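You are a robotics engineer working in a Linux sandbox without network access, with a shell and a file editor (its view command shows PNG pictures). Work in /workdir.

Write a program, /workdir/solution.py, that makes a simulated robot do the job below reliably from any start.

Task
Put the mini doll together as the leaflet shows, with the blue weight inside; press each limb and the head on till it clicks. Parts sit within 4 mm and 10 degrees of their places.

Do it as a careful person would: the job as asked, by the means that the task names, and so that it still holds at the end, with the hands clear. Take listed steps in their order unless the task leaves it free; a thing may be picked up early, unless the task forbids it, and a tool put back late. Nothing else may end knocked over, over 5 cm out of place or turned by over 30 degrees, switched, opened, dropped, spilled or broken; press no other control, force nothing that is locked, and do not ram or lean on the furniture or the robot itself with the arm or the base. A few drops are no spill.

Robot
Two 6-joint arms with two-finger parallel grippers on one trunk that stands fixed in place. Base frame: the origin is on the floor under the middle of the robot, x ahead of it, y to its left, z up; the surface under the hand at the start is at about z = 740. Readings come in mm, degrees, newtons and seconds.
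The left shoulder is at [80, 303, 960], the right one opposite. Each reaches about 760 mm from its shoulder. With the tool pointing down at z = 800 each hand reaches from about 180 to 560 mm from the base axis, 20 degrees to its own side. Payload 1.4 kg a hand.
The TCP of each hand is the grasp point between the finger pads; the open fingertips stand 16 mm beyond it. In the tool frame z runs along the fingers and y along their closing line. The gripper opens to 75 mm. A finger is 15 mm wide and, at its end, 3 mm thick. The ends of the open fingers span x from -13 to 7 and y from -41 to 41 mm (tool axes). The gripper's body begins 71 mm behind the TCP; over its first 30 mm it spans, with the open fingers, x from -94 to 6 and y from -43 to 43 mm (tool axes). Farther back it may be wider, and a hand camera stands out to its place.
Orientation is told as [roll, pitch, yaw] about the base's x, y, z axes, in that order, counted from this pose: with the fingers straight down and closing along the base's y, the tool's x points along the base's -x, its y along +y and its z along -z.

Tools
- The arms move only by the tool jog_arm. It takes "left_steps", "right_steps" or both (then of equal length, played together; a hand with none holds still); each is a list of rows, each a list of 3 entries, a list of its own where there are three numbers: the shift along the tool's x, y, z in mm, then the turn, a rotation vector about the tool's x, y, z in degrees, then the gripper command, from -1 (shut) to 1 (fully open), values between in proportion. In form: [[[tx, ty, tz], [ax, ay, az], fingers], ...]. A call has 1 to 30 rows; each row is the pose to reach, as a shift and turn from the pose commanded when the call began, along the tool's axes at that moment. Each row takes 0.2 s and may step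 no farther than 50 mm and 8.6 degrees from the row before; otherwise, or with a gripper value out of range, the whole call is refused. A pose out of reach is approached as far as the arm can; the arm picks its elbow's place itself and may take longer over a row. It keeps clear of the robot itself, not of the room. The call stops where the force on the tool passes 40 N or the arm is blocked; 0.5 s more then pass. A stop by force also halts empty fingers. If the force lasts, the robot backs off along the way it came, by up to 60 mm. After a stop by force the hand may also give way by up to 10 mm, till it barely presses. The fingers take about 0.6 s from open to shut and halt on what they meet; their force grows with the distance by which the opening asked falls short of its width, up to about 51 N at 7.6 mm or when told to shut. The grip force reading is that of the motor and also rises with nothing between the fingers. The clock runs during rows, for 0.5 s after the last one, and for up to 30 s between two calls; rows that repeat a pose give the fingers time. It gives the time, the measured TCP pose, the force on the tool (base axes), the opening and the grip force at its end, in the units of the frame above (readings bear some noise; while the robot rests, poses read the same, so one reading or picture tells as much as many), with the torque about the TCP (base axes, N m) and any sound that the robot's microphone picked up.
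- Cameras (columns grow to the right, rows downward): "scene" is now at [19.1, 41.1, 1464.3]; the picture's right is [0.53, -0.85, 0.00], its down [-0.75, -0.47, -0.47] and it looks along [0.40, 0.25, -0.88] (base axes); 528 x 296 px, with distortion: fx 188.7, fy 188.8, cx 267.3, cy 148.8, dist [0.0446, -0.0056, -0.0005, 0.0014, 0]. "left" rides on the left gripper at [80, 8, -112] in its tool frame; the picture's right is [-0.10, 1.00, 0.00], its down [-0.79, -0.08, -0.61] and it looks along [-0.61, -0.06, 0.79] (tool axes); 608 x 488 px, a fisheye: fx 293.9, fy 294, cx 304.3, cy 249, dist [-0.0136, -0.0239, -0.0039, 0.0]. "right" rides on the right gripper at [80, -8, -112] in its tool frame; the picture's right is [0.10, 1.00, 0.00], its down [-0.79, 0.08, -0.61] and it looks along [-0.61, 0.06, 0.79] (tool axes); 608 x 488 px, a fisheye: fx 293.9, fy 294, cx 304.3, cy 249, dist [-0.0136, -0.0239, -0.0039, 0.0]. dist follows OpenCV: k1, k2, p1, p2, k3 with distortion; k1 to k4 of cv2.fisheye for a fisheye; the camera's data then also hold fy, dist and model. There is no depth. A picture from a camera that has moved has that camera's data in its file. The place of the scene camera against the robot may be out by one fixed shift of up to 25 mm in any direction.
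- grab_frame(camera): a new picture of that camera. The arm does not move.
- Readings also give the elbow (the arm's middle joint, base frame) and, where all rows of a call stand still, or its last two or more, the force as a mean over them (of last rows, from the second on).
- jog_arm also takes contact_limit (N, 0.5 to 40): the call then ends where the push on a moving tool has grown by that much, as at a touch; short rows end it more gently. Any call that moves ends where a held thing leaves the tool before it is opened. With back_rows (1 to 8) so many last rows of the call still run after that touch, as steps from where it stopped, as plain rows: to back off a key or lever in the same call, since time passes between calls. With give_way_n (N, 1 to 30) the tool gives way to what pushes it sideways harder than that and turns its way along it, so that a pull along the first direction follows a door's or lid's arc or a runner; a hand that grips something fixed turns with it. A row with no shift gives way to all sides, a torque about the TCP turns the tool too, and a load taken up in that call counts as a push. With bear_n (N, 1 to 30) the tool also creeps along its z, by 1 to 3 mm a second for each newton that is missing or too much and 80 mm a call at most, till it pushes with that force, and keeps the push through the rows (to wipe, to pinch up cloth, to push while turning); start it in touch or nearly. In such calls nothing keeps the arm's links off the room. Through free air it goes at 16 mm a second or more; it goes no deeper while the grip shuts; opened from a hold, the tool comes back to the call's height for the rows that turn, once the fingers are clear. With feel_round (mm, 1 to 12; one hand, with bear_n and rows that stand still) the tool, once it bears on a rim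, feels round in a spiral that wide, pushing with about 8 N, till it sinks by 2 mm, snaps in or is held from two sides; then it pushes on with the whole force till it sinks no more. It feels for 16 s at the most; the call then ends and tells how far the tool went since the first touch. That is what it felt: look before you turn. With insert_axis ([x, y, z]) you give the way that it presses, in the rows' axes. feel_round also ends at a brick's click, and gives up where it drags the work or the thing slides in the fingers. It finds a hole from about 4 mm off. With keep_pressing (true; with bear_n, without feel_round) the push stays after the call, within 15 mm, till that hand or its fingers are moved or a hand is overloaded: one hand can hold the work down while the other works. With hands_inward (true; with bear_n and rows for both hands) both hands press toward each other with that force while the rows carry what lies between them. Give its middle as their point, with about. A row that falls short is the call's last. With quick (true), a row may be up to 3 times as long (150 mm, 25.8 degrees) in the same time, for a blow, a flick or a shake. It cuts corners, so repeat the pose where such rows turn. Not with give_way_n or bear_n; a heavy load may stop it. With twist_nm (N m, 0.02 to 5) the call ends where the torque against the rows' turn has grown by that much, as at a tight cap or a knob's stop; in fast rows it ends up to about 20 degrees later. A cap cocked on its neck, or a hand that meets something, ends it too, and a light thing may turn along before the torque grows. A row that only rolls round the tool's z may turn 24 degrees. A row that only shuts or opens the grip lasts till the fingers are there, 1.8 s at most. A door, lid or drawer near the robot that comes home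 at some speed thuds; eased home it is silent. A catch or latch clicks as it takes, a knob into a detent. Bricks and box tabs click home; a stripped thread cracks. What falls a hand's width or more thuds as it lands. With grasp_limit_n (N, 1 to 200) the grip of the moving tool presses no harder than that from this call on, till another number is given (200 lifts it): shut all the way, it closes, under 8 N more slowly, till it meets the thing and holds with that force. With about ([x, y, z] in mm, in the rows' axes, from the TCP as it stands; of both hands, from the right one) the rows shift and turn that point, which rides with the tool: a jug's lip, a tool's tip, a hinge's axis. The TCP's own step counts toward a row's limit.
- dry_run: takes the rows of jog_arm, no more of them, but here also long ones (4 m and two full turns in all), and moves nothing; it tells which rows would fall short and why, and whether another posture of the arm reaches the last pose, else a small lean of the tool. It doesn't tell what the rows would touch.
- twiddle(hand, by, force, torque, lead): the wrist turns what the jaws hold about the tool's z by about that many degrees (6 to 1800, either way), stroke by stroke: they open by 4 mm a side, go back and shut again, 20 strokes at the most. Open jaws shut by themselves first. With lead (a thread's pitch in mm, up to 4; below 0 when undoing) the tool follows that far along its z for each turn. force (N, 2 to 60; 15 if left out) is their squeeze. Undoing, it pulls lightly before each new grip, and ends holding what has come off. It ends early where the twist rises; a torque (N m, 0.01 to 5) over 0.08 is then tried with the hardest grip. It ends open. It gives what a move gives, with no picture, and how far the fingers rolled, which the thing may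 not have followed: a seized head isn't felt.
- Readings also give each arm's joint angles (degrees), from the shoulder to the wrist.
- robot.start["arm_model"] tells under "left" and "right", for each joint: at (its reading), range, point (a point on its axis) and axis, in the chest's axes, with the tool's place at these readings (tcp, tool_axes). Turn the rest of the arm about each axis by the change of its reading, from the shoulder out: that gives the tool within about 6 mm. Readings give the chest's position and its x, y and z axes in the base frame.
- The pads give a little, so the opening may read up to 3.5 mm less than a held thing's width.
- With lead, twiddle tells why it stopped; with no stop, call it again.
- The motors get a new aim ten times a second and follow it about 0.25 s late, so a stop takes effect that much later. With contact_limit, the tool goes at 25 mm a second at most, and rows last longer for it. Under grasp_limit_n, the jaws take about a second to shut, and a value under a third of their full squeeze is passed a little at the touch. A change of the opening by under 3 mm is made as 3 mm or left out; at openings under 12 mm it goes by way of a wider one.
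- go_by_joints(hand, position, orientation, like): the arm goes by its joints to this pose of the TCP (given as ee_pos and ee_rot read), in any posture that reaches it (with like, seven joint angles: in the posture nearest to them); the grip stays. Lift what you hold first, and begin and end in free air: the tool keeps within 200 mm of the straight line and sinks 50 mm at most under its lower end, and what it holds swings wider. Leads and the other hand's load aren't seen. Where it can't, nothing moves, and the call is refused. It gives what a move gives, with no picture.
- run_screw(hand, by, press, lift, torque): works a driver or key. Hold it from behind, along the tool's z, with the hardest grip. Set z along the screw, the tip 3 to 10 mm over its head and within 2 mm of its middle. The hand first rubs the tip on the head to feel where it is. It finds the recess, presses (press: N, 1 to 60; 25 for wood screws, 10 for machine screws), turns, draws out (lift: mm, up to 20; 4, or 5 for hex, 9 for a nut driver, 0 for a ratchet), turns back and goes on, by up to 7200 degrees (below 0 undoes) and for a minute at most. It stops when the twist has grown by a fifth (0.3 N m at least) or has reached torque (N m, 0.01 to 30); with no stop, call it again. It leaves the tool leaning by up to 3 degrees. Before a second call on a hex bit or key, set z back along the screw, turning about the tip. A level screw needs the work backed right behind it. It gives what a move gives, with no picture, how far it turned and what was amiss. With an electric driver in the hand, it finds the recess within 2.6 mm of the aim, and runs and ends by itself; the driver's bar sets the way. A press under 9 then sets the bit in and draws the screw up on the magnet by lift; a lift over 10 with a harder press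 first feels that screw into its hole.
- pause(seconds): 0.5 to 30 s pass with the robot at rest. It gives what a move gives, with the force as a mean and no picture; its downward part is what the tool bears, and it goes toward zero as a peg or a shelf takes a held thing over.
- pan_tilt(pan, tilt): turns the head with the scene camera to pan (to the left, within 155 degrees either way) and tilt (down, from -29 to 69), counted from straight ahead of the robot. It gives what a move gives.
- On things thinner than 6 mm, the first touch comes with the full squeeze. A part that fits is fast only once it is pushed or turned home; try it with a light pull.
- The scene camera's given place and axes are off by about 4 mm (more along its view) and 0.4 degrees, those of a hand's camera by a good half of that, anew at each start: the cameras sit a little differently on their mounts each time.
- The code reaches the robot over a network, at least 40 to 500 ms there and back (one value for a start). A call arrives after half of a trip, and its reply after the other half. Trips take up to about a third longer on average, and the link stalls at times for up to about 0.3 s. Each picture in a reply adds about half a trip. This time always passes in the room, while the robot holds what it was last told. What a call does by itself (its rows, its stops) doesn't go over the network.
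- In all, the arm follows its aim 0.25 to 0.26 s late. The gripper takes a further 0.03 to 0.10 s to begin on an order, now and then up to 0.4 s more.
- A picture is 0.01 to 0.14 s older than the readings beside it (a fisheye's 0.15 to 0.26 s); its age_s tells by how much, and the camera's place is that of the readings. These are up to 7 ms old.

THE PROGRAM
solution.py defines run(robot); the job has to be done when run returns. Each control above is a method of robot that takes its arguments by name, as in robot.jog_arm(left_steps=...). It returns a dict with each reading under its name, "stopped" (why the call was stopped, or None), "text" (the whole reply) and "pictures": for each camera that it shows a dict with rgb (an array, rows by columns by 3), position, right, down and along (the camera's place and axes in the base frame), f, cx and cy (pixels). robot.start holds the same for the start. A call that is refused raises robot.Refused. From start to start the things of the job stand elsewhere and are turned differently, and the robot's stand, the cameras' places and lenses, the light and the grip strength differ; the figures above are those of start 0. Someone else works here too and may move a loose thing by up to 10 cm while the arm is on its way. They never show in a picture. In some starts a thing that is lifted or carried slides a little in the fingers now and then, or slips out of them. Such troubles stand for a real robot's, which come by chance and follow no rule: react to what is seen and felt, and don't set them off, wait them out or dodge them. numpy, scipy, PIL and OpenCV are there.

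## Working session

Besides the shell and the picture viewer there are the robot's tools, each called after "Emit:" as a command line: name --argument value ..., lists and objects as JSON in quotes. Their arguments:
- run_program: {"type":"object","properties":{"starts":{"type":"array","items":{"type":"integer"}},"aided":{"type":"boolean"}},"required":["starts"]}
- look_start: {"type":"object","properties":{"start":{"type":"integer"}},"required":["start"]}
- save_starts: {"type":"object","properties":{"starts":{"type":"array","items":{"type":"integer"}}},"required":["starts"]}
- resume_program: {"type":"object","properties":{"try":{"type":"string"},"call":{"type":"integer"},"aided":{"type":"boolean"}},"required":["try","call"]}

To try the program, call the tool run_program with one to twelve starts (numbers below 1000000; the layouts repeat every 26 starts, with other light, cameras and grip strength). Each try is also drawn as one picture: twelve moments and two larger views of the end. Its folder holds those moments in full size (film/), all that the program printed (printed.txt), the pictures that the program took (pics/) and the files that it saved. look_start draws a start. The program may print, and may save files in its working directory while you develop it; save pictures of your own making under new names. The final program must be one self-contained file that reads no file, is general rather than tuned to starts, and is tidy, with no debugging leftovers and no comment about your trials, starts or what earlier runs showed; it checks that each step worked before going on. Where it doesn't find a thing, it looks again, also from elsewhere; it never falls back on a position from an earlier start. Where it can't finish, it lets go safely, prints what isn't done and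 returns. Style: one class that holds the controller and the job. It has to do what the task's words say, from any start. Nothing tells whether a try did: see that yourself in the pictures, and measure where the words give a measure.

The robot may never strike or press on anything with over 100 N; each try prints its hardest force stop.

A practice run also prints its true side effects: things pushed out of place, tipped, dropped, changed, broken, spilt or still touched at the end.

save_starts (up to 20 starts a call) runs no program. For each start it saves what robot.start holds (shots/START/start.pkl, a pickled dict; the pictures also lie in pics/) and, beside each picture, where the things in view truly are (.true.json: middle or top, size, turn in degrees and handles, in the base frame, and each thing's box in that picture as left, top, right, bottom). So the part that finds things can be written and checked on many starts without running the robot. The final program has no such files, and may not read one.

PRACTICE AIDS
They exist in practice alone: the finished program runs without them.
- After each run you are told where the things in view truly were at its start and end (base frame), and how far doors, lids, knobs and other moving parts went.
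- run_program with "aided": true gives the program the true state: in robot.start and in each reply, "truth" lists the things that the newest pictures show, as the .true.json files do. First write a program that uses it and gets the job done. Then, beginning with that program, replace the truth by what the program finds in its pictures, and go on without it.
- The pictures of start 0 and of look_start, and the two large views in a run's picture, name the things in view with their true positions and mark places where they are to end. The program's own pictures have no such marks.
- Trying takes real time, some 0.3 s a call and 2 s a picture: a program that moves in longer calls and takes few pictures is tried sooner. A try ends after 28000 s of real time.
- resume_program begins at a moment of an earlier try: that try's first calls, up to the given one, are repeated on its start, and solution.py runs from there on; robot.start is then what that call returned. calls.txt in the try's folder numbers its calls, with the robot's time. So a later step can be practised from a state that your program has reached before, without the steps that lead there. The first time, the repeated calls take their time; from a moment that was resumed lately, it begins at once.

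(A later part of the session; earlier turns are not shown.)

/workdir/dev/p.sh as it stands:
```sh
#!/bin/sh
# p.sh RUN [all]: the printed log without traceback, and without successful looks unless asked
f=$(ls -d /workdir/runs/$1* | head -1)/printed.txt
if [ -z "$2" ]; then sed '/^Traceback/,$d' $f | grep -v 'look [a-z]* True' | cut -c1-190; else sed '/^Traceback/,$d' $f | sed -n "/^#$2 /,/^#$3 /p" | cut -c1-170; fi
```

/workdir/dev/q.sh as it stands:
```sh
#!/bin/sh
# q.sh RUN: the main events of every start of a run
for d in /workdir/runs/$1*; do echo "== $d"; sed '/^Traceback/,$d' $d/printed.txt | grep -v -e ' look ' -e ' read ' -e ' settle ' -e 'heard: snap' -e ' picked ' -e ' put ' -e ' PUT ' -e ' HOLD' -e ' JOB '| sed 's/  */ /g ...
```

Emit:
run_program --starts '[0,1,4,8,16,24]' --aided true

```text
start 0: the program ran to its end; ended at 568 s after 208 calls; force stops 0; side effects: md torso is still touched; picture: runs/040_start0/film.png
truly, at the start (base frame, mm): mini doll torso middle [356.0, 137.0, 788.0], turned 31.0 degrees; body weight middle [318.0, 423.0, 781.0], turned 127.0 degrees; mini doll leg middle [373.0, 279.0, 758.0], turned -21.0 degrees; mini doll leg middle [387.0, -19.0, 758.0], turned 19.0 degrees; mini doll arm middle [528.0, 319.0, 750.0], turned -172.0 degrees; mini doll arm middle [573.0, 56.0, 750.0], turned -159.0 degrees; mini doll head middle [477.0, 162.0, 774.0], turned -143.0 degrees; magnetic soother middle [275.0, 152.0, 748.0], turned -89.0 degrees
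truly, at the end (base frame, mm): mini doll torso middle [151.0, 93.0, 69.0], turned -141.0 degrees; body weight middle [318.0, 423.0, 781.0], turned 127.0 degrees; mini doll leg middle [373.0, 279.0, 758.0], turned -21.0 degrees; mini doll leg middle [387.0, -19.0, 758.0], turned 19.0 degrees; mini doll arm middle [528.0, 319.0, 750.0], turned -172.0 degrees; mini doll arm middle [573.0, 56.0, 750.0], turned -159.0 degrees; mini doll head middle [477.0, 162.0, 774.0], turned -143.0 degrees; magnetic soother middle [275.0, 152.0, 748.0], turned -89.0 degrees; pink baby t-shirt middle [484.0, -450.0, 742.0], its own corners (two of the hem, then the upper outer ends) [[317.0, -603.0, 742.0], [288.0, -335.0, 745.0], [549.0, -232.0, 743.0], [593.0, -648.0, 743.0]], the middle of its top edge [643.0, -433.0, 742.0], 100% lying open
3/0 right:0.97/144/0 sooth:0.89/53/0
#125 look left True head:0.98/153/0 weigh:0.98/146/1 leg:0.98/168/0 leg:0.93/106/0 right:0.97/102/0 sooth:0.88/68/0
#127 look left True leg:0.98/238/4
#129 look left True head:0.97/133/0 leg:0.99/135/1 leg:0.99/123/1 sooth:0.91/46/0
#131 look left True lefta:0.88/221/1 right:0.90/137/0
#133 look left True head:0.99/129/2 lefta:0.88/183/0 right:0.99/155/0
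#135 look left True lefta:0.93/215/7
#137 look left True head:0.98/159/0 leg:0.99/184/3 right:0.95/137/0
#139 look left True weigh:0.98/175/1 right:0.95/97/1
#142 look left True 
#144 look left True 
#147 look left True 
#150 look right True leg:0.97/164/0 lefta:0.94/102/0
#152 look right True 
Setback: not found: torso
#152 RECOVER []
#155 look right True head:0.96/212/0 leg:1.04/187/1 lefta:1.03/91/0 right:0.92/155/0
#157 look right True head:0.97/210/0 leg:0.99/225/4 lefta:0.94/181/0
#159 look right True head:0.96/179/1 leg:0.94/124/0 leg:1.04/149/2 lefta:1.00/128/0 sooth:0.92/64/0
#162 look left True head:0.98/240/0 weigh:0.97/133/1 leg:0.99/222/0 lefta:0.84/142/0 right:0.90/127/0
#164 look left True head:1.07/70/0 weigh:0.98/150/0 leg:1.02/87/1 right:1.03/109/1 sooth:0.91/44/0
#166 look left True head:0.98/163/0 leg:0.88/159/0 leg:0.98/219/3 sooth:0.88/49/0
#169 look left True weigh:0.99/113/0 leg:1.00/172/0 sooth:0.91/61/0
#171 look left True head:0.97/177/0 leg:0.99/200/0 leg:0.98/182/0 lefta:0.92/137/0 right:0.91/136/0
#173 look left True head:0.97/231/0 leg:0.98/194/1 lefta:0.90/166/0
#175 look left True leg:0.97/187/2 sooth:0.93/72/0
#177 look left True head:0.99/188/0 leg:0.99/174/1 leg:0.94/133/0 lefta:0.86/145/0 right:0.96/140/0
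#179 look left True head:0.97/156/0 leg:0.99/173/2 leg:0.93/108/0 right:0.95/128/0 sooth:0.90/50/0
#181 look left True head:0.98/167/0 leg:0.98/190/1 lefta:0.96/127/0 right:0.91/123/0
#183 look left True head:0.95/154/0 leg:0.99/154/0 lefta:0.94/124/0
#185 look left True lefta:0.88/223/3 right:0.86/115/0
#187 look left True head:0.99/127/0 lefta:0.87/183/0 right:0.99/156/0
#189 look left True lefta:0.94/199/6
#191 look left True weigh:0.96/180/1 right:0.95/182/0
#193 look left True head:0.99/114/0 weigh:0.97/169/1 leg:0.98/117/1 right:0.97/94/0 sooth:0.93/38/0
#195 look left True 
#197 look left True 
#200 look left True lefta:0.89/108/0 right:0.93/204/1
#203 look right True leg:0.97/164/0 lefta:0.97/99/0
#205 look right True 
Setback: not found: torso
#205 RECOVER []
Not fitted: weight, leg, leg, left arm, right arm, head, soother

start 1: the program ran to its end; ended at 1167 s after 670 calls; force stops 0; side effects: none; picture: runs/040_start1/film.png
truly, at the start (base frame, mm): mini doll torso middle [461.0, 117.0, 788.0], turned 145.0 degrees; body weight middle [426.0, 59.0, 781.0], turned 68.0 degrees; mini doll leg middle [330.0, 115.0, 758.0], turned 80.0 degrees; mini doll leg middle [597.0, -57.0, 758.0], turned 70.0 degrees; mini doll arm middle [459.0, 245.0, 750.0], turned -102.0 degrees; mini doll arm middle [511.0, 25.0, 750.0], turned -137.0 degrees; mini doll head middle [654.0, -128.0, 774.0], turned -146.0 degrees; magnetic soother middle [606.0, 50.0, 748.0], turned 26.0 degrees
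truly, at the end (base frame, mm): mini doll torso middle [470.0, 122.0, 788.0], turned -100.0 degrees; mini doll leg middle [402.0, 103.0, 760.0], turned 109.0 degrees; mini doll leg middle [413.0, 164.0, 760.0], turned -126.0 degrees; mini doll arm middle [450.0, 173.0, 810.0], turned -176.0 degrees; mini doll arm middle [434.0, 82.0, 810.0], turned 156.0 degrees; mini doll head middle [467.0, 123.0, 862.0], turned -100.0 degrees; magnetic soother middle [427.0, 130.0, 846.0], turned 80.0 degrees
 -1.01  0.37] F [ 0.4  4.6 -1.4]
#645 look left False torso:0.95/114/0 head:0.94/212/0 leg:0.96/114/0 lefta:0.94/49/0 right:0.93/32/0 !sooth:0.42/21/0
#646 look right True torso:0.79/247/0 head:0.94/156/0 leg:0.75/350/0 leg:0.72/241/0 lefta:0.81/188/0 right:0.66/196/0 sooth:0.97/54/0
#646 read [-0.38 -1.15  2.78] seen [-0.72 -1.92  2.74 -0.2   0.23 -0.05] F [-1.8 -3.5  1.2]
#648 look left False torso:0.95/112/0 head:0.93/207/1 leg:0.97/118/0 lefta:0.87/49/0 right:0.92/29/0 !sooth:0.61/21/0
#649 look right True torso:0.80/228/0 head:0.94/154/0 leg:0.79/352/0 leg:0.70/270/0 lefta:0.79/184/0 right:0.66/201/0 sooth:1.00/51/0
#649 read [ 0.97  0.34 -0.73] seen [ 0.4   0.89  0.41 -0.86 -0.94  0.28] F [-2.3 -3.8  0.6]
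#652 look left False torso:0.95/109/0 head:0.93/211/1 leg:0.96/117/1 lefta:0.95/50/0 right:0.93/30/0 !sooth:0.63/20/0
#653 look right True torso:0.81/254/0 head:0.94/154/0 leg:0.80/318/0 leg:0.74/260/0 lefta:0.77/195/0 right:0.62/202/0 sooth:0.96/54/0
#653 read [ 0.39 -2.3   3.09] seen [ 0.25 -2.28  2.24  0.45  0.41 -0.31] F [-1.5 -2.   0.1]
#655 look left False torso:0.96/111/0 head:0.93/197/0 leg:0.96/117/1 lefta:0.94/50/0 right:0.94/30/0 !sooth:0.56/21/0
#656 look right True torso:0.81/256/0 head:0.94/159/0 leg:0.77/314/0 leg:0.72/258/0 lefta:0.81/199/0 right:0.63/205/0 sooth:0.82/52/0
#656 read [ 0.81 -2.85 -1.42] seen [ 1.17 -2.18 -0.68  0.05  0.2  -0.33] F [ 0.7  4.9 -0.7]
#657 jog_arm ['heard: snap']
#659 look left False !torso:0.02/112/0 !head:0.10/212/0 !leg:0.23/117/0 !lefta:0.52/49/1 !right:0.31/31/0 !sooth:0.67/20/0
#660 look right False !torso:0.44/249/7 head:0.67/152/6 !leg:0.51/316/7 !leg:0.24/239/0 !lefta:0.47/188/0 !right:0.45/192/0 sooth:0.96/54/0
#661 look left False torso:0.96/109/10 head:0.90/204/0 leg:0.96/120/1 lefta:0.86/48/0 right:0.87/45/0 !sooth:0.60/21/0
#662 look right True torso:0.79/242/2 head:0.94/150/0 leg:0.81/341/2 leg:0.69/262/0 lefta:0.72/190/0 right:0.62/196/0 sooth:0.92/54/0
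#662 read [-1.62  0.11  4.57] seen [ 0.06  0.63 -0.16 -2.07 -1.55 -0.06] F [-1.5 -0.4  0.2]
#664 look right True torso:0.80/249/0 head:0.88/141/0 leg:0.79/339/0 leg:0.72/235/1 lefta:0.78/200/0 right:0.65/207/0 sooth:0.95/124/0
#666 look right True torso:0.82/210/3 head:0.87/260/2 lefta:0.92/180/0 right:0.92/197/0 sooth:0.96/106/0
#666 done soother [-0.03  0.94 -0.08  0.89  0.11 -0.05]
#669 look left True torso:0.84/225/1 head:0.65/143/0 leg:0.90/243/0 leg:0.82/262/1 lefta:0.77/167/0 right:0.92/98/2 sooth:1.16/63/0
The doll is put together.

start 4: the program ran to its end; ended at 1264 s after 634 calls; force stops 0; side effects: md soother on the floor; picture: runs/040_start4/film.png
truly, at the start (base frame, mm): mini doll torso middle [396.0, 417.0, 788.0], turned 50.0 degrees; body weight middle [649.0, 274.0, 781.0], turned 123.0 degrees; mini doll leg middle [377.0, 256.0, 758.0], turned 36.0 degrees; mini doll leg middle [425.0, -18.0, 758.0], turned 35.0 degrees; mini doll arm middle [516.0, 342.0, 750.0], turned -176.0 degrees; mini doll arm middle [632.0, 107.0, 750.0], turned 159.0 degrees; mini doll head middle [517.0, 125.0, 774.0], turned 57.0 degrees; magnetic soother middle [583.0, 32.0, 748.0], turned 74.0 degrees; pink baby t-shirt middle [534.0, -450.0, 742.0], its own corners (two of the hem, then the upper outer ends) [[367.0, -603.0, 742.0], [338.0, -335.0, 745.0], [599.0, -232.0, 743.0], [643.0, -648.0, 743.0]], the middle of its top edge [693.0, -433.0, 742.0], 100% lying open
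truly, at the end (base frame, mm): mini doll torso middle [484.0, -99.0, 788.0], turned -77.0 degrees; mini doll leg middle [430.0, -144.0, 760.0], turned -60.0 degrees; mini doll leg middle [415.0, -83.0, 760.0], turned 108.0 degrees; mini doll arm middle [446.0, -61.0, 809.0], turned -153.0 degrees; mini doll arm middle [467.0, -151.0, 809.0], turned 179.0 degrees; mini doll head middle [481.0, -100.0, 862.0], turned -76.0 degrees; magnetic soother middle [-53.0, -1026.0, 8.0], turned -88.0 degrees; pink baby t-shirt middle [534.0, -450.0, 742.0], its own corners (two of the hem, then the upper outer ends) [[367.0, -603.0, 742.0], [338.0, -335.0, 745.0], [599.0, -232.0, 743.0], [643.0, -648.0, 743.0]], the middle of its top edge [693.0, -433.0, 742.0], 100% lying open
/156/2 leg:0.98/188/0 leg:0.94/177/0 lefta:0.96/169/0 right:0.95/174/1
#535 look left True torso:0.82/204/2 head:0.99/241/3 leg:0.95/230/0 lefta:0.86/219/0 right:0.93/116/1
#537 look left True torso:0.81/212/6 head:0.97/232/0 leg:0.97/164/0 lefta:0.83/94/0 right:0.81/94/0
#539 look left True torso:0.66/134/6 head:0.96/36/0 leg:0.89/58/0 leg:0.95/131/0 lefta:0.84/35/0 right:0.91/40/0
#542 look right True torso:0.94/119/0 head:0.97/177/0 lefta:0.98/98/1 right:0.97/79/0
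#544 look right True 
#546 look right True torso:0.94/79/0 leg:0.97/98/0 leg:0.91/118/0 !lefta:0.83/16/0 right:0.96/92/0
#548 look right True head:0.96/191/2
#550 look right True 
#552 look right True 
#554 look right True 
#557 look left True 
#560 look right True 
#562 look right True 
#564 look right True 
#567 look left True 
Setback: not found: soother
#567 RECOVER []
#571 look left True torso:0.78/118/0 head:0.97/207/0 leg:0.98/184/0 leg:0.97/180/0 lefta:0.91/136/0 right:0.91/193/2
#574 look left True torso:0.83/134/1 head:0.97/159/1 leg:0.99/192/0 leg:0.99/193/0 lefta:0.92/186/0 right:0.90/215/0
#579 look right True torso:0.83/65/0 !head:0.96/25/0 leg:0.99/158/2 leg:1.02/157/0 lefta:1.01/62/0 right:0.93/94/0
#582 look right True torso:0.89/149/0 head:0.94/224/1 leg:0.99/116/0 leg:0.97/70/0 lefta:0.98/112/0
#586 look right True leg:0.93/139/0 leg:0.96/137/0 right:0.89/51/0
#590 look right True leg:0.98/137/1 lefta:0.85/74/0
#593 look left True 
#596 look left True torso:0.73/203/0 head:0.98/194/0 leg:0.95/169/0 leg:0.97/164/0 lefta:0.84/79/0 right:0.84/107/0
#598 look left True torso:0.87/186/0 head:0.97/157/0 leg:0.99/189/0 leg:0.97/173/0 lefta:0.95/171/0 right:0.95/175/0
#600 look left True torso:0.85/204/1 head:0.98/231/1 leg:0.98/215/0 lefta:0.92/190/0 right:0.93/194/0
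#602 look left True torso:0.84/207/9 head:0.97/241/0 leg:0.96/150/1 lefta:0.85/94/0 right:0.85/60/0
#604 look left True torso:0.66/106/1 head:0.98/147/1 leg:0.92/135/0 leg:0.96/145/1 lefta:0.84/113/0 right:0.91/76/0
#607 look right True torso:0.97/75/0 head:0.99/153/0 lefta:0.99/106/0
#609 look right True 
#611 look right True torso:0.89/58/1 head:0.85/75/0 leg:0.96/86/0 lefta:0.94/87/1
#613 look right True 
#615 look right True torso:0.94/141/0 head:0.99/123/0 leg:0.98/53/0 lefta:0.88/55/0 right:0.97/36/0
#617 look right True 
#619 look right True 
#622 look left True 
#625 look right True 
#627 look right True 
#629 look right True 
#632 look left True 
Setback: not found: soother
#632 RECOVER []
Not fitted: soother

start 8: the program ran to its end; ended at 969 s after 579 calls; force stops 0; side effects: none; picture: runs/040_start8/film.png
truly, at the start (base frame, mm): mini doll torso middle [381.0, 165.0, 788.0], turned 102.0 degrees; body weight middle [510.0, 328.0, 781.0], turned 147.0 degrees; mini doll leg middle [485.0, 267.0, 758.0], turned 17.0 degrees; mini doll leg middle [504.0, 48.0, 758.0], turned -4.0 degrees; mini doll arm middle [603.0, 143.0, 750.0], turned -167.0 degrees; mini doll arm middle [632.0, 32.0, 750.0], turned 161.0 degrees; mini doll head middle [645.0, -178.0, 774.0], turned -25.0 degrees; magnetic soother middle [421.0, 62.0, 748.0], turned -82.0 degrees
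truly, at the end (base frame, mm): mini doll torso middle [501.0, 181.0, 788.0], turned -86.0 degrees; mini doll leg middle [435.0, 207.0, 760.0], turned -114.0 degrees; mini doll leg middle [440.0, 145.0, 760.0], turned -71.0 degrees; mini doll arm middle [469.0, 224.0, 810.0], turned -162.0 degrees; mini doll arm middle [476.0, 133.0, 809.0], turned 170.0 degrees; mini doll head middle [498.0, 181.0, 862.0], turned -86.0 degrees; magnetic soother middle [458.0, 177.0, 846.0], turned 95.0 degrees; pink baby t-shirt middle [583.0, -500.0, 742.0], its own corners (two of the hem, then the upper outer ends) [[416.0, -653.0, 742.0], [388.0, -385.0, 745.0], [649.0, -283.0, 743.0], [693.0, -699.0, 743.0]], the middle of its top edge [743.0, -483.0, 742.0], 100% lying open
 right:0.90/59/0 sooth:0.88/60/0
#541 look left True torso:0.93/205/0 head:0.95/204/0 leg:0.98/246/0 leg:0.98/174/0 lefta:0.90/237/0 right:0.89/179/0
#541 read [-0.1   1.31  1.23] seen [-0.63  0.36  0.96  0.16  0.01  0.2 ] F [-0.5 -0.8  1.8]
#542 jog_arm ['heard: snap']
#542 pulse head (8, 0) True SNAP
#544 look left True torso:0.91/211/0 head:0.96/283/0 leg:0.98/249/0 leg:0.96/176/0 lefta:0.91/236/0 right:0.89/173/0
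#546 look left True torso:0.90/105/0 head:0.96/190/0 leg:0.98/182/0 leg:0.97/112/0 lefta:0.91/194/0 right:0.92/150/0
#546 done head [ 0.1   0.15 -0.53 -0.02 -0.15  0.38]
#546 JOB soother
#546 PICK left soother at [417.45  59.14 740.15   0.04   0.07  -2.39] tilt -24
#549 look left True torso:0.87/160/1 leg:0.98/223/0 leg:0.98/179/0 lefta:0.98/162/0 right:0.90/134/0 sooth:0.99/79/0
#551 look left True leg:0.97/268/0 leg:0.98/227/0 lefta:0.95/139/2 sooth:1.00/99/0
#553 look left True leg:0.95/287/0 leg:0.97/266/0 lefta:0.92/103/0 sooth:0.99/114/0
#555 look left True leg:0.94/296/0 leg:0.91/304/0 sooth:0.99/123/0
#557 look left True leg:0.93/297/0 leg:0.93/307/0 sooth:0.95/61/0
#558 picked 19.0 [-1.46 -1.32  0.23 -0.35  0.39  0.  ]
#561 look left True torso:0.86/238/1 head:0.94/223/1 lefta:0.91/181/1 right:0.93/176/1 sooth:0.99/61/0
#562 look left True torso:0.88/231/0 head:0.94/223/0 lefta:0.92/181/0 right:0.93/176/0 sooth:0.99/60/0
#565 look right False torso:0.90/131/0 head:0.97/203/0 leg:0.92/146/0 lefta:0.85/30/0 right:0.93/82/0
#566 look left True torso:0.82/203/0 head:0.96/158/0 leg:0.85/238/0 leg:0.87/291/0 lefta:0.65/177/0 right:0.91/183/0 sooth:1.04/59/0
#566 read [-8.61 -7.11 24.46] seen [-8.36 -8.13 24.17  0.15 -0.18 -0.31] F [-0.8 -0.3  2.4]
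#569 look right False torso:0.88/134/0 head:0.98/203/0 leg:0.92/148/0 lefta:0.85/38/0 !right:0.98/24/0
#570 look left True torso:0.84/240/1 head:0.96/124/0 leg:0.90/289/0 leg:0.87/359/1 lefta:0.77/198/1 right:0.89/189/0 sooth:1.01/60/0
#570 read [1.74 0.82 3.2 ] seen [ 1.04  1.37  3.84  0.09  0.11 -0.29] F [-1.6  0.7  1.8]
#571 jog_arm ['heard: snap']
#573 look left True torso:0.84/238/0 head:0.97/99/0 leg:0.88/288/1 leg:0.83/384/1 lefta:0.78/199/0 right:0.88/193/0 sooth:0.95/119/0
#575 look left True torso:0.92/212/2 head:0.98/260/0 lefta:0.93/183/0 right:0.92/182/0 sooth:0.99/107/0
#575 done soother [ 0.44  0.76  0.07  0.91 -0.44  0.01]
#578 look right True torso:0.88/221/1 head:0.89/204/0 leg:0.92/300/0 leg:0.97/219/1 lefta:0.93/149/1 right:0.91/217/0 sooth:0.97/114/0
The doll is put together.

start 16: the program ran to its end; ended at 1260 s after 578 calls; force stops 0; side effects: none; picture: runs/040_start16/film.png
truly, at the start (base frame, mm): mini doll torso middle [431.0, 127.0, 788.0], turned 46.0 degrees; body weight middle [495.0, 359.0, 781.0], turned -167.0 degrees; mini doll leg middle [435.0, 286.0, 758.0], turned 0.0 degrees; mini doll leg middle [457.0, -35.0, 758.0], turned 2.0 degrees; mini doll arm middle [601.0, 157.0, 750.0], turned -161.0 degrees; mini doll arm middle [581.0, -22.0, 750.0], turned -166.0 degrees; mini doll head middle [480.0, -130.0, 774.0], turned 32.0 degrees; magnetic soother middle [539.0, -234.0, 748.0], turned 139.0 degrees; pink baby t-shirt middle [533.0, -500.0, 742.0], its own corners (two of the hem, then the upper outer ends) [[366.0, -653.0, 742.0], [338.0, -385.0, 745.0], [599.0, -283.0, 743.0], [643.0, -699.0, 743.0]], the middle of its top edge [693.0, -483.0, 742.0], 100% lying open
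truly, at the end (base frame, mm): mini doll torso middle [468.0, 69.0, 788.0], turned -108.0 degrees; mini doll leg middle [418.0, 118.0, 760.0], turned -139.0 degrees; mini doll leg middle [398.0, 59.0, 760.0], turned -88.0 degrees; mini doll arm middle [455.0, 122.0, 809.0], turned 176.0 degrees; mini doll arm middle [427.0, 34.0, 810.0], turned 148.0 degrees; mini doll head middle [465.0, 70.0, 862.0], turned -108.0 degrees; magnetic soother middle [427.0, 82.0, 846.0], turned -108.0 degrees; pink baby t-shirt middle [533.0, -500.0, 742.0], its own corners (two of the hem, then the upper outer ends) [[366.0, -653.0, 742.0], [338.0, -385.0, 745.0], [599.0, -283.0, 743.0], [643.0, -699.0, 743.0]], the middle of its top edge [693.0, -483.0, 742.0], 100% lying open
92/0 right:0.92/189/0 sooth:1.03/60/0
#547 read [0.03 0.02 3.54] seen [-0.52  1.19  3.69  0.15 -0.06 -0.22] F [2.1 3.4 0.1]
#549 look left False torso:0.82/159/0 head:0.98/200/0 leg:0.89/174/0 right:0.81/54/0
#550 look right True torso:0.82/232/0 head:0.88/132/0 leg:0.91/343/0 leg:0.81/262/0 lefta:0.69/196/0 right:0.93/190/0 sooth:1.04/59/0
#550 read [-1.14  1.33 -0.49] seen [-0.72  0.86  0.03 -0.41 -0.23  0.25] F [-2.3 -1.   0.7]
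#553 look left False torso:0.83/160/0 head:0.98/197/0 leg:0.89/174/0 right:0.81/58/0
#554 look right True torso:0.86/226/0 head:0.89/139/0 leg:0.89/343/0 leg:0.84/258/0 lefta:0.73/192/0 right:0.91/196/0 sooth:1.03/61/0
#554 read [ 0.14 -0.75  3.16] seen [ 0.04 -0.24  2.83  0.19  0.45 -0.09] F [ 0.6  3.5 -0.8]
#556 look left False torso:0.81/165/0 head:0.98/196/0 leg:0.88/174/0 right:0.82/55/0
#557 look right True torso:0.85/242/0 head:0.86/129/0 leg:0.91/350/0 leg:0.87/258/0 lefta:0.73/198/0 right:0.91/191/0 sooth:1.05/59/0
#557 read [-0.09  0.16 -0.48] seen [-0.21  0.35  0.25  0.32 -0.43  0.43] F [-0.5  3.8 -0.6]
#560 look left False torso:0.83/167/0 head:0.98/192/0 leg:0.88/172/5 right:0.72/56/0
#561 look right True torso:0.82/243/0 head:0.91/151/0 leg:0.89/343/0 leg:0.85/254/4 lefta:0.74/196/0 right:0.92/191/0 sooth:1.03/61/0
#561 read [-1.68 -1.91  4.39] seen [-1.01 -2.01  3.79 -0.07  1.32  0.3 ] F [ 0.5  1.1 -1. ]
#563 look left False torso:0.83/162/0 head:0.98/190/0 leg:0.90/172/0 right:0.82/60/0 !sooth:0.27/15/0
#564 look right True torso:0.79/232/0 head:0.92/137/0 leg:0.89/354/0 leg:0.82/273/0 lefta:0.77/195/0 right:0.92/199/0 sooth:1.03/58/0
#564 read [ 2.15 -0.98 -2.07] seen [ 2.2  -0.78 -1.04 -0.68 -0.28  0.07] F [-1.1  0.8  0.2]
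#565 jog_arm ['heard: snap']
#567 look left False !torso:0.00/160/0 !head:0.08/195/0 !leg:0.45/176/0 !lefta:0.33/20/0 !right:0.15/66/0
#568 look right True torso:0.55/237/4 !head:0.52/129/2 !leg:0.48/345/1 !leg:0.46/270/0 !lefta:0.47/195/1 right:0.68/193/4 sooth:1.04/58/0
#568 read [-1.52  0.33  5.29] seen [ 0.25 -0.35  4.42 -0.22 -0.12  0.38] F [-1.   1.7  0.1]
#570 look right True torso:0.82/246/4 head:0.85/109/0 leg:0.89/360/1 leg:0.84/260/2 lefta:0.77/203/0 right:0.92/203/0 sooth:1.00/121/0
#572 look right True torso:0.93/213/3 head:0.80/253/1 lefta:0.93/185/0 right:0.93/196/0 sooth:0.96/106/0
#572 done soother [-0.19  0.91 -0.04  1.09  0.02 -0.02]
#576 look left True torso:0.66/159/10 head:0.84/187/0 leg:0.85/258/0 leg:0.86/233/0 lefta:0.84/62/0 right:0.82/165/0
The doll is put together.

start 24: the program ran to its end; ended at 1310 s after 507 calls; force stops 1, the hardest at 40 N; side effects: none; picture: runs/040_start24/film.png
truly, at the start (base frame, mm): mini doll torso middle [467.0, 152.0, 788.0], turned 142.0 degrees; body weight middle [395.0, 305.0, 781.0], turned 37.0 degrees; mini doll leg middle [470.0, 241.0, 758.0], turned 7.0 degrees; mini doll leg middle [507.0, -59.0, 758.0], turned 11.0 degrees; mini doll arm middle [583.0, 308.0, 750.0], turned -146.0 degrees; mini doll arm middle [487.0, 19.0, 750.0], turned 169.0 degrees; mini doll head middle [594.0, 211.0, 774.0], turned -48.0 degrees; magnetic soother middle [621.0, 91.0, 748.0], turned -9.0 degrees; pink baby t-shirt middle [583.0, -450.0, 742.0], its own corners (two of the hem, then the upper outer ends) [[416.0, -603.0, 742.0], [388.0, -335.0, 745.0], [649.0, -233.0, 743.0], [693.0, -649.0, 743.0]], the middle of its top edge [743.0, -433.0, 742.0], 100% lying open
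truly, at the end (base frame, mm): mini doll torso middle [520.0, 201.0, 766.0], turned -17.0 degrees; mini doll leg middle [495.0, 177.0, 833.0], turned 72.0 degrees; mini doll leg middle [553.0, 159.0, 819.0], turned 72.0 degrees; mini doll arm middle [490.0, 232.0, 804.0], turned -20.0 degrees; mini doll arm middle [575.0, 206.0, 783.0], turned 134.0 degrees; mini doll head middle [543.0, 271.0, 771.0], turned -17.0 degrees; pink baby t-shirt middle [583.0, -450.0, 742.0], its own corners (two of the hem, then the upper outer ends) [[416.0, -603.0, 742.0], [388.0, -335.0, 745.0], [649.0, -233.0, 743.0], [693.0, -649.0, 743.0]], the middle of its top edge [743.0, -433.0, 742.0], 100% lying open
 JOB soother
#435 PICK left soother at [515.83 203.63 739.96   0.02   0.   135.09] tilt -32
#438 FORGET soother
#438 FOUND soother [ 532.  211.  755. -109. -143.    0.] merit 0.93
#438 look left True torso:0.87/54/1 !head:0.37/166/2 leg:0.79/203/10 !leg:0.12/24/0 right:0.58/283/22 sooth:1.00/28/0
Setback: the soother has moved
#438 RECOVER [('assemble', 2214), ('assemble', 1995), ('pick', 2198), ('pick', 1835), ('grip', 1810), ('find_in_place', 1803)]
#440 STOPPED stopped in row 15 (left hand): the force on the tool passed its limit at 40 N (the readings are from after the stop); the commanded pose is now the measured one
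#440 PICK left soother at [ 531.62  210.55  755.01 -109.5  -142.72    0.13] tilt 48
#444 FOUND soother [519. 204. 740.   0.   0. 105.] merit 0.93
#444 look left True torso:0.74/268/12 !head:0.41/88/0 leg:0.77/220/7 !leg:0.90/23/2 !right:0.44/177/2 sooth:0.95/76/0
Setback: the soother has moved
#444 RECOVER [('prepare', 2206), ('prepare', 1787), ('restage', 1711), ('move', 1692), ('pick', 2198), ('pick', 1835), ('grip', 1810), ('find_in_place', 1803)]
#446 PICK left torso at [ 492.06  156.71  745.84   -0.46   -1.92 -176.18] tilt 64
#448 look left False !torso:0.14/160/8 head:0.69/274/16 !leg:0.34/142/2 !lefta:0.46/121/3 !right:0.53/66/0
#449 look left False !torso:0.28/144/5 !head:0.09/301/0 !leg:0.17/138/1 !lefta:0.18/112/0 !right:0.00/64/0
#449 FORGET torso
Setback: the torso is not where it was
#449 RECOVER [('prepare', 2206), ('prepare', 1785), ('clear_away', 1721), ('place_doll', 1747), ('move', 1692), ('pick', 2198), ('pick', 1835), ('grip', 1810), ('find_in_place', 1800)]
#453 FORGET soother
#453 FOUND soother [512. 212. 755. -23. 178.   0.] merit 0.95
#453 look left True sooth:0.99/26/0
#456 look left True 
#458 FOUND soother [ 518.  211.  740.    0.    0. -165.] merit 0.92
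#458 look left True sooth:0.98/58/0
#461 look left True !sooth:0.00/61/0
#464 look left True !sooth:0.00/68/0
#466 look left True 
#468 look left True !sooth:0.00/59/0
#470 look left True !sooth:0.00/73/0
#472 look left True 
#474 look left True 
#476 look left True !sooth:0.00/51/0
#478 look left True !sooth:0.00/71/0
#480 look left True !sooth:0.00/30/0
#482 look left True 
#484 look left True 
#486 look left True 
#488 look left True 
#490 look left True !sooth:0.00/62/0
#493 look right True 
#496 look left True 
#498 look left True 
#500 look left True 
#503 look right True 
#505 look right True 
Setback: not found: torso
#505 RECOVER []
Not fitted: soother
```

```bash
cd /workdir/dev; ./q.sh 040; ./p.sh 040_start0 | head -40
```

```text
== /workdir/runs/040_start0
#8 FOUND right arm [547 292 752 -5 -0 97] merit 0;#8 FOUND weight [320 414 740 -0 -0 1] merit 0;#8 FOUND leg [406 248 754 1 -0 151] merit 0;#10 FOUND head [472 146 740 0 0 126] merit 0;#10 FOUND soother [267 144 740 0 -0 -0] merit 0;#10 FOUND torso [352 128 740 -0 0 -60] merit 0;#10 FOUND left arm [578 70 752 5 1 -68] merit 0;#10 FOUND leg [ 422 -18 754 -0 -0 -168] merit 0;#28 PICK right torso tilt 24;#41 STOPPED stopped in row 6 (right hand): the held thing left the tool; the commanded pose is now the measured one;#41 FORGET torso;Setback: the torso slipped out;#41 RECOVER [('prepare', 2206), ('prepare', 1780), ('place_doll', 1747), ('move', 1692), ('pick', 2198), ('pick', 1838), ('check', 1461)];#42 pause ['heard: thud, thud'];Setback: not found: torso;#98 RECOVER [];Setback: not found: torso;#152 RECOVER [];Setback: not found: torso;#205 RECOVER [];Not fitted: weight, leg, leg, left arm, right arm, head, soother;
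== /workdir/runs/040_start1
#10 FOUND weight [435 47 740 -0 0 -0] merit 0;#10 FOUND soother [621 39 740 -0 -0 -0] merit 0;#10 FOUND head [ 675 -136 740 -0 -0 125] merit 0;#10 FOUND right arm [489 260 752 -6 -5 168] merit 0;#10 FOUND leg [ 629 -22 754 -0 -0 -115] merit 0;#10 FOUND leg [ 348 150 754 1 0 -105] merit 0;#12 FOUND left arm [516 54 752 4 2 -47] merit 0;#12 FOUND torso [465 118 740 -0 0 55] merit 0;#28 PICK left torso tilt 32;#52 PICK left weight tilt 16;#94 done weight [ 0 0 -0 0 -0 0];#94 PICK right leg tilt 48;#144 pulse leg (8, 0) True SNAP;#152 done leg [ 0 0 -0 0 0 -0];#152 PICK right leg tilt 32;#184 PICK left leg tilt 48;#236 pulse leg (8, 0) True SNAP;#244 done leg [ 1 0 0 -0 0 0 ];#244 PICK left right arm tilt 48;#290 pulse right arm (8, 0) True SNAP;#299 done right arm [ 0 -0 -0 -0 0 0 ];#299 PICK right left arm tilt 24;#326 PICK right left arm tilt 48;#368 pulse left arm (8, 0) True SNAP;#376 done left arm [ 1 0 0 0 -0 -1];#376 PICK right head tilt 40;#408 pulse head (8, 0) True SNAP;#412 done head [ 0 0 -0 0 -0 0];#412 PICK right soother tilt 44;#441 PICK right soother tilt -24;Setback: the soother won't enter;#529 RECOVER [('assemble', 2214), ('assemble', 2007), ('engage', 1946)];#532 PICK right soother tilt 67;Setback: the soother won't enter;#606 RECOVER [('assemble', 2214), ('assemble', 2007), ('engage', 1946)];#609 PICK right soother tilt 64;#666 done soother [-0 0 -0 0 0 -0];
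== /workdir/runs/040_start16
#8 FOUND weight [493 351 740 0 -0 3] merit 0;#8 FOUND leg [477 275 754 1 -0 172] merit 0;#10 FOUND head [ 472 -143 740 -0 0 -56] merit 0;#10 FOUND torso [429 117 740 -0 0 -46] merit 0;#10 FOUND left arm [590 -10 752 6 1 -74] merit 0;#10 FOUND leg [490 -53 754 0 0 173] merit 0;#12 FOUND right arm [625 131 752 -6 -0 107] merit 0;#14 FOUND soother [ 538 -246 740 -0 -0 0] merit 0;#28 PICK left torso tilt 24;#59 PICK left weight tilt 16;#102 done weight [ 0 0 -0 0 -0 -0];#102 PICK right leg tilt 48;#140 FORGET torso;Setback: the torso is not where it was;#140 RECOVER [('assemble', 2214), ('assemble', 2012), ('hold', 2208), ('hold', 1923), ('grip', 1810), ('find_in_place', 1800)];#153 FOUND torso [470 68 740 0 0 163] merit 0;#153 PICK right leg tilt 8;#180 FORGET torso;Setback: the torso is not where it was;#180 RECOVER [('assemble', 2214), ('assemble', 2012), ('hold', 2208), ('hold', 1923), ('grip', 1810), ('find_in_place', 1800)];#193 FOUND torso [471 68 740 0 0 164] merit 0;#193 PICK right leg tilt 8;#221 pulse leg (8, 0) True SNAP;#229 done leg [ 0 0 0 -1 0 -0];#229 PICK left leg tilt 48;#276 pulse leg (8, 0) True SNAP;#284 done leg [ 0 0 -0 -0 -0 0];#284 PICK left right arm tilt 48;#329 pulse right arm (8, 0) True SNAP;#337 done right arm [ 0 -0 -0 -0 0 0];#337 PICK right left arm tilt 24;#370 PICK right left arm tilt 48;#420 pulse left arm (8, 0) True SNAP;#428 done left arm [ 1 0 -0 0 0 -0];#428 PICK right head tilt 24;#455 PICK left head tilt 16;#493 pulse head (8, 0) True SNAP;#497 done head [ 0 -0 -0 -0 -0 0];#497 PICK right soother tilt -24;#572 done soother [-0 0 -0 1 0 -0];
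== /workdir/runs/040_start24
#8 FOUND head [ 613 254 740 0 0 -138] merit 0;#8 FOUND weight [415 325 740 0 -0 0] merit 0;#8 FOUND right arm [634 338 752 -6 -2 127] merit 0;#8 FOUND soother [658 128 740 -0 0 3] merit 0;#8 FOUND torso [498 178 740 0 -0 56] merit 0;#8 FOUND leg [ 534 270 754 -0 -0 -176] merit 0;#10 FOUND left arm [534 69 752 5 0 -96] merit 0;#10 FOUND leg [ 577 -21 754 -0 -0 -171] merit 0;#28 PICK left torso tilt 16;#54 PICK left weight tilt 16;#85 done weight [-0 0 -0 0 1 -0];#85 PICK right leg tilt 48;#141 pulse leg (8, 0) True SNAP;#149 done leg [ 0 0 -0 -0 0 -0];#149 PICK left leg tilt 48;#210 pulse leg (8, 0) True SNAP;#218 done leg [ 1 -0 0 -0 -0 0];#218 PICK right left arm tilt 48;#263 pulse left arm (8, 0) True SNAP;#271 done left arm [ 0 0 -0 -0 0 -0];#271 PICK left right arm tilt 48;#334 pulse right arm (8, 0) True SNAP;#342 done right arm [ 0 0 0 -1 0 -0];#342 PICK left head tilt 16;#357 FORGET soother;#357 FOUND soother [606 109 740 0 0 45] merit 0;#358 FORGET soother;#358 FOUND soother [641 92 740 0 -0 30] merit 0;#358 FOUND torso [509 141 740 -0 0 180] merit 0;#361 FORGET soother;#361 FOUND soother [636 101 740 -0 -0 0] merit 0;#374 pulse head (8, 0) True ;#377 pulse head (11, 0) True SNAP;#381 done head [ 0 -0 -0 -0 -0 -0];#381 PICK left soother tilt -32;Setback: no room to take the soother;#384 RECOVER [('assemble', 2214), ('assemble', 1995), ('pick', 2198), ('pick', 1835), ('grip', 1813)];#386 PICK left soother tilt 32;#388 FORGET soother;#388 FOUND soother [623 101 740 0 -0 135] merit 0;Setback: the soother has moved;#388 RECOVER [('prepare', 2206), ('prepare', 1787), ('restage', 1711), ('move', 1692), ('pick', 2198), ('pick', 1835), ('grip', 1810), ('find_in_place;#390 PICK left soother tilt -32;#392 FORGET soother;#392 FOUND soother [636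 91 740 -0 -0 15] merit 0;Setback: the soother has moved;#392 RECOVER [('assemble', 2214), ('assemble', 1995), ('pick', 2198), ('pick', 1835), ('grip', 1810), ('find_in_place', 1803)];#394 PICK left soother tilt 40;Setback: the fingers missed the soother;#409 RECOVER [('prepare', 2206), ('prepare', 1787), ('restage', 1711), ('move', 1692), ('pick', 2198), ('pick', 1835), ('grip', 1819)];#413 PICK left soother tilt 40;#415 FORGET soother;Setback: the soother is not where it was;#416 RECOVER [('prepare', 2206), ('prepare', 1787), ('restage', 1711), ('move', 1692), ('pick', 2198), ('pick', 1835), ('grip', 1810), ('find_in_place;#420 FOUND soother [525 209 755 178 -23 -1] merit 0;#420 PICK left soother tilt 48;#423 FOUND soother [518 205 740 0 0 -15] merit 0;Setback: the soother has moved;#423 RECOVER [('prepare', 2206), ('prepare', 1787), ('restage', 1711), ('move', 1692), ('pick', 2198), ('pick', 1835), ('grip', 1810), ('find_in_place;#425 PICK left soother tilt -32;#428 FORGET soother;#428 FOUND soother [ 534 210 755 -127 -127 0] merit 0;Setback: the soother has moved;#428 RECOVER [('assemble', 2214), ('assemble', 1995), ('pick', 2198), ('pick', 1835), ('grip', 1810), ('find_in_place', 1803)];#430 PICK left soother tilt 48;#433 FORGET soother;#433 FOUND soother [516 204 740 0 0 135] merit 0;Setback: the soother has moved;#433 RECOVER [('prepare', 2206), ('prepare', 1787), ('restage', 1711), ('move', 1692), ('pick', 2198), ('pick', 1835), ('grip', 1810), ('find_in_place;#435 PICK left soother tilt -32;#438 FORGET soother;#438 FOUND soother [ 532 211 755 -109 -143 0] merit 0;Setback: the soother has moved;#438 RECOVER [('assemble', 2214), ('assemble', 1995), ('pick', 2198), ('pick', 1835), ('grip', 1810), ('find_in_place', 1803)];#440 STOPPED stopped in row 15 (left hand):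 the force on the tool passed its limit at 40 N (the readings are from after the stop); the commanded pose ;#440 PICK left soother tilt 48;#444 FOUND soother [519 204 740 0 0 105] merit 0;Setback: the soother has moved;#444 RECOVER [('prepare', 2206), ('prepare', 1787), ('restage', 1711), ('move', 1692), ('pick', 2198), ('pick', 1835), ('grip', 1810), ('find_in_place;#446 PICK left torso tilt 64;#449 FORGET torso;Setback: the torso is not where it was;#449 RECOVER [('prepare', 2206), ('prepare', 1785), ('clear_away', 1721), ('place_doll', 1747), ('move', 1692), ('pick', 2198), ('pick', 1835), ('grip;#453 FORGET soother;#453 FOUND soother [512 212 755 -23 178 0] merit 0;#458 FOUND soother [ 518 211 740 0 0 -165] merit 0;Setback: not found: torso;#505 RECOVER [];Not fitted: soother;
== /workdir/runs/040_start4
#8 FOUND weight [655 263 740 -0 0 -1] merit 0;#8 FOUND right arm [542 312 752 -6 -0 93] merit 0;#8 FOUND torso [399 413 740 -0 0 -41] merit 0;#8 FOUND leg [ 414 272 754 -0 -0 -150] merit 0;#10 FOUND soother [575 25 740 -0 0 -0] merit 0;#10 FOUND head [509 122 740 -0 0 -37] merit 0;#12 FOUND left arm [ 653 115 752 6 -1 -111] merit 0;#12 FOUND leg [ 456 -2 754 -0 -0 -152] merit 0;#28 PICK left torso tilt 32;#52 PICK left weight tilt 40;#76 FORGET soother;#76 FOUND soother [553 -26 740 -0 -0 90] merit 0;#92 done weight [ 0 0 -0 0 -0 -0];#92 PICK right leg tilt 48;#150 pulse leg (8, 0) True SNAP;#158 done leg [ 0 0 0 -0 -0 -0];#158 PICK left leg tilt 48;#203 pulse leg (8, 0) True SNAP;#211 done leg [0 0 0 0 0 0];#211 PICK left left arm tilt 32;#237 PICK right left arm tilt 48;#297 pulse left arm (8, 0) True SNAP;#305 done left arm [ 0 -0 -0 0 0 -0];#305 PICK left right arm tilt 24;#335 PICK left right arm tilt 48;#384 pulse right arm (8, 0) True SNAP;#392 done right arm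 [ 1 -0 0 -2 0 0 ];#392 PICK left head tilt 44;#452 pulse head (8, 0) True SNAP;#456 done head [ 0 -0 -0 -0 -0 0];#456 PICK left soother tilt -32;#485 STOPPED stopped in row 8 (left hand): the held thing left the tool; the commanded pose is now the measured one;#485 jog_arm ['heard: thud, thud'];#485 FORGET soother;Setback: the soother slipped out;#485 RECOVER [('assemble', 2214), ('assemble', 2007), ('engage', 1933), ('check', 1461)];#491 jog_arm ['left hand out of reach, approached as far as the arm can: row 2 (row 2: joint 4 at its end (1 is at the shoulder); short by 28 mm and 1;Setback: the left hand was stopped;#491 RECOVER [('search', 1547), ('visit', 1534), ('park', 1471), ('travel', 1452), ('check', 1463)];#494 jog_arm ['left hand out of reach, approached as far as the arm can: row 1 (row 1: joint 4 at its end (1 is at the shoulder); short by 19 mm and 0;Setback: the left hand was stopped;#494 RECOVER [('search', 1547), ('visit', 1534), ('park', 1471), ('travel', 1452), ('check', 1463)];#497 jog_arm ['left hand out of reach, approached as far as the arm can: row 1 (row 1: joint 4 at its end (1 is at the shoulder); short by 19 mm and 1;Setback: the left hand was stopped;#497 RECOVER [('search', 1547), ('visit', 1534), ('park', 1471), ('travel', 1452), ('check', 1463)];#500 jog_arm ['left hand out of reach, approached as far as the arm can: row 1 (row 1: joint 4 at its end (1 is at the shoulder); short by 20 mm and 0;Setback: the left hand was stopped;#500 RECOVER [('search', 1547), ('visit', 1534), ('park', 1471), ('travel', 1452), ('check', 1463)];#503 jog_arm ['left hand out of reach, approached as far as the arm can: row 1 (row 1: joint 4 at its end (1 is at the shoulder); short by 16 mm and 0;Setback: the left hand was stopped;#503 RECOVER [('search', 1547),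 ('visit', 1534), ('park', 1471), ('travel', 1452), ('check', 1463)];#506 jog_arm ['left hand out of reach, approached as far as the arm can: row 1 (row 1: joint 4 at its end (1 is at the shoulder); short by 19 mm and 0;Setback: the left hand was stopped;#506 RECOVER [('search', 1547), ('visit', 1534), ('park', 1471), ('travel', 1452), ('check', 1463)];Setback: not found: soother;#567 RECOVER [];Setback: not found: soother;#632 RECOVER [];Not fitted: soother;
== /workdir/runs/040_start8
#8 FOUND weight [528 342 740 0 0 -2] merit 0;#8 FOUND leg [ 544 290 754 0 -0 -167] merit 0;#10 FOUND head [ 671 -165 740 -0 0 -111] merit 0;#10 FOUND soother [423 62 740 0 -0 -2] merit 0;#10 FOUND torso [382 167 740 0 0 11] merit 0;#10 FOUND leg [546 42 754 1 0 169] merit 0;#12 FOUND right arm [630 130 752 -6 -1 102] merit 0;#12 FOUND left arm [ 662 51 752 5 -1 -108] merit 0;#28 PICK left torso tilt 24;#53 PICK left weight tilt 16;#92 done weight [ 0 0 -0 1 -0 -0 ];#92 PICK left leg tilt 48;#131 pulse leg (8, 0) True SNAP;#139 done leg [ 0 -0 -0 -0 -0 0 ];#139 PICK right leg tilt 48;#241 pulse leg (8, 0) True SNAP;#249 done leg [ 0 0 0 -0 0 -0 ];#249 PICK left right arm tilt 40;#275 PICK left right arm tilt 44;#317 pulse right arm (8, 0) True SNAP;#325 done right arm [ 0 -0 0 -1 -0 0];#325 PICK left torso tilt 24;#355 PICK left left arm tilt 40;#382 PICK right left arm tilt 48;#436 pulse left arm (8, 0) True SNAP;#444 done left arm [ 1 0 0 1 -0 -1];#444 PICK right head tilt 32;#447 FORGET head;#447 FOUND head [557 -87 771 -42 95 -64] merit 0;Setback: the head has moved;#447 RECOVER [('prepare', 2206), ('prepare', 1787), ('restage', 1711), ('move', 1692), ('pick', 2198), ('pick', 1835), ('grip', 1810), ('find_in_place;#449 PICK right head tilt 32;#475 PICK right head tilt 52;#507 PICK left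 head tilt 16;#542 pulse head (8, 0) True SNAP;#546 done head [ 0 0 -0 -0 -0 0];#546 PICK left soother tilt -24;#575 done soother [ 0 0 0 0 -0 0];
#8 FOUND right arm [547. 292. 752.  -5.  -0.  97.] merit 0.92
#8 FOUND weight [320. 414. 740.  -0.  -0.   1.] merit 0.92
#8 FOUND leg [406. 248. 754.   1.  -0. 151.] merit 0.92
#10 FOUND head [472. 146. 740.   0.   0. 126.] merit 0.99
#10 FOUND soother [267. 144. 740.   0.  -0.  -0.] merit 0.89
#10 FOUND torso [352. 128. 740.  -0.   0. -60.] merit 0.87
#10 FOUND left arm [578.  70. 752.   5.   1. -68.] merit 0.81
#10 FOUND leg [ 422.  -18.  754.   -0.   -0. -168.] merit 0.85
#28 PICK right torso at [355.34 133.15 740.31  -0.09   0.1  -59.29] tilt 24
#41 STOPPED stopped in row 6 (right hand): the held thing left the tool; the commanded pose is now the measured one
#41 FORGET torso
Setback: the torso slipped out
#41 RECOVER [('prepare', 2206), ('prepare', 1780), ('place_doll', 1747), ('move', 1692), ('pick', 2198), ('pick', 1838), ('check', 1461)]
#42 pause ['heard: thud, thud']
Setback: not found: torso
#98 RECOVER []
Setback: not found: torso
#152 RECOVER []
Setback: not found: torso
#205 RECOVER []
Not fitted: weight, leg, leg, left arm, right arm, head, soother
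```

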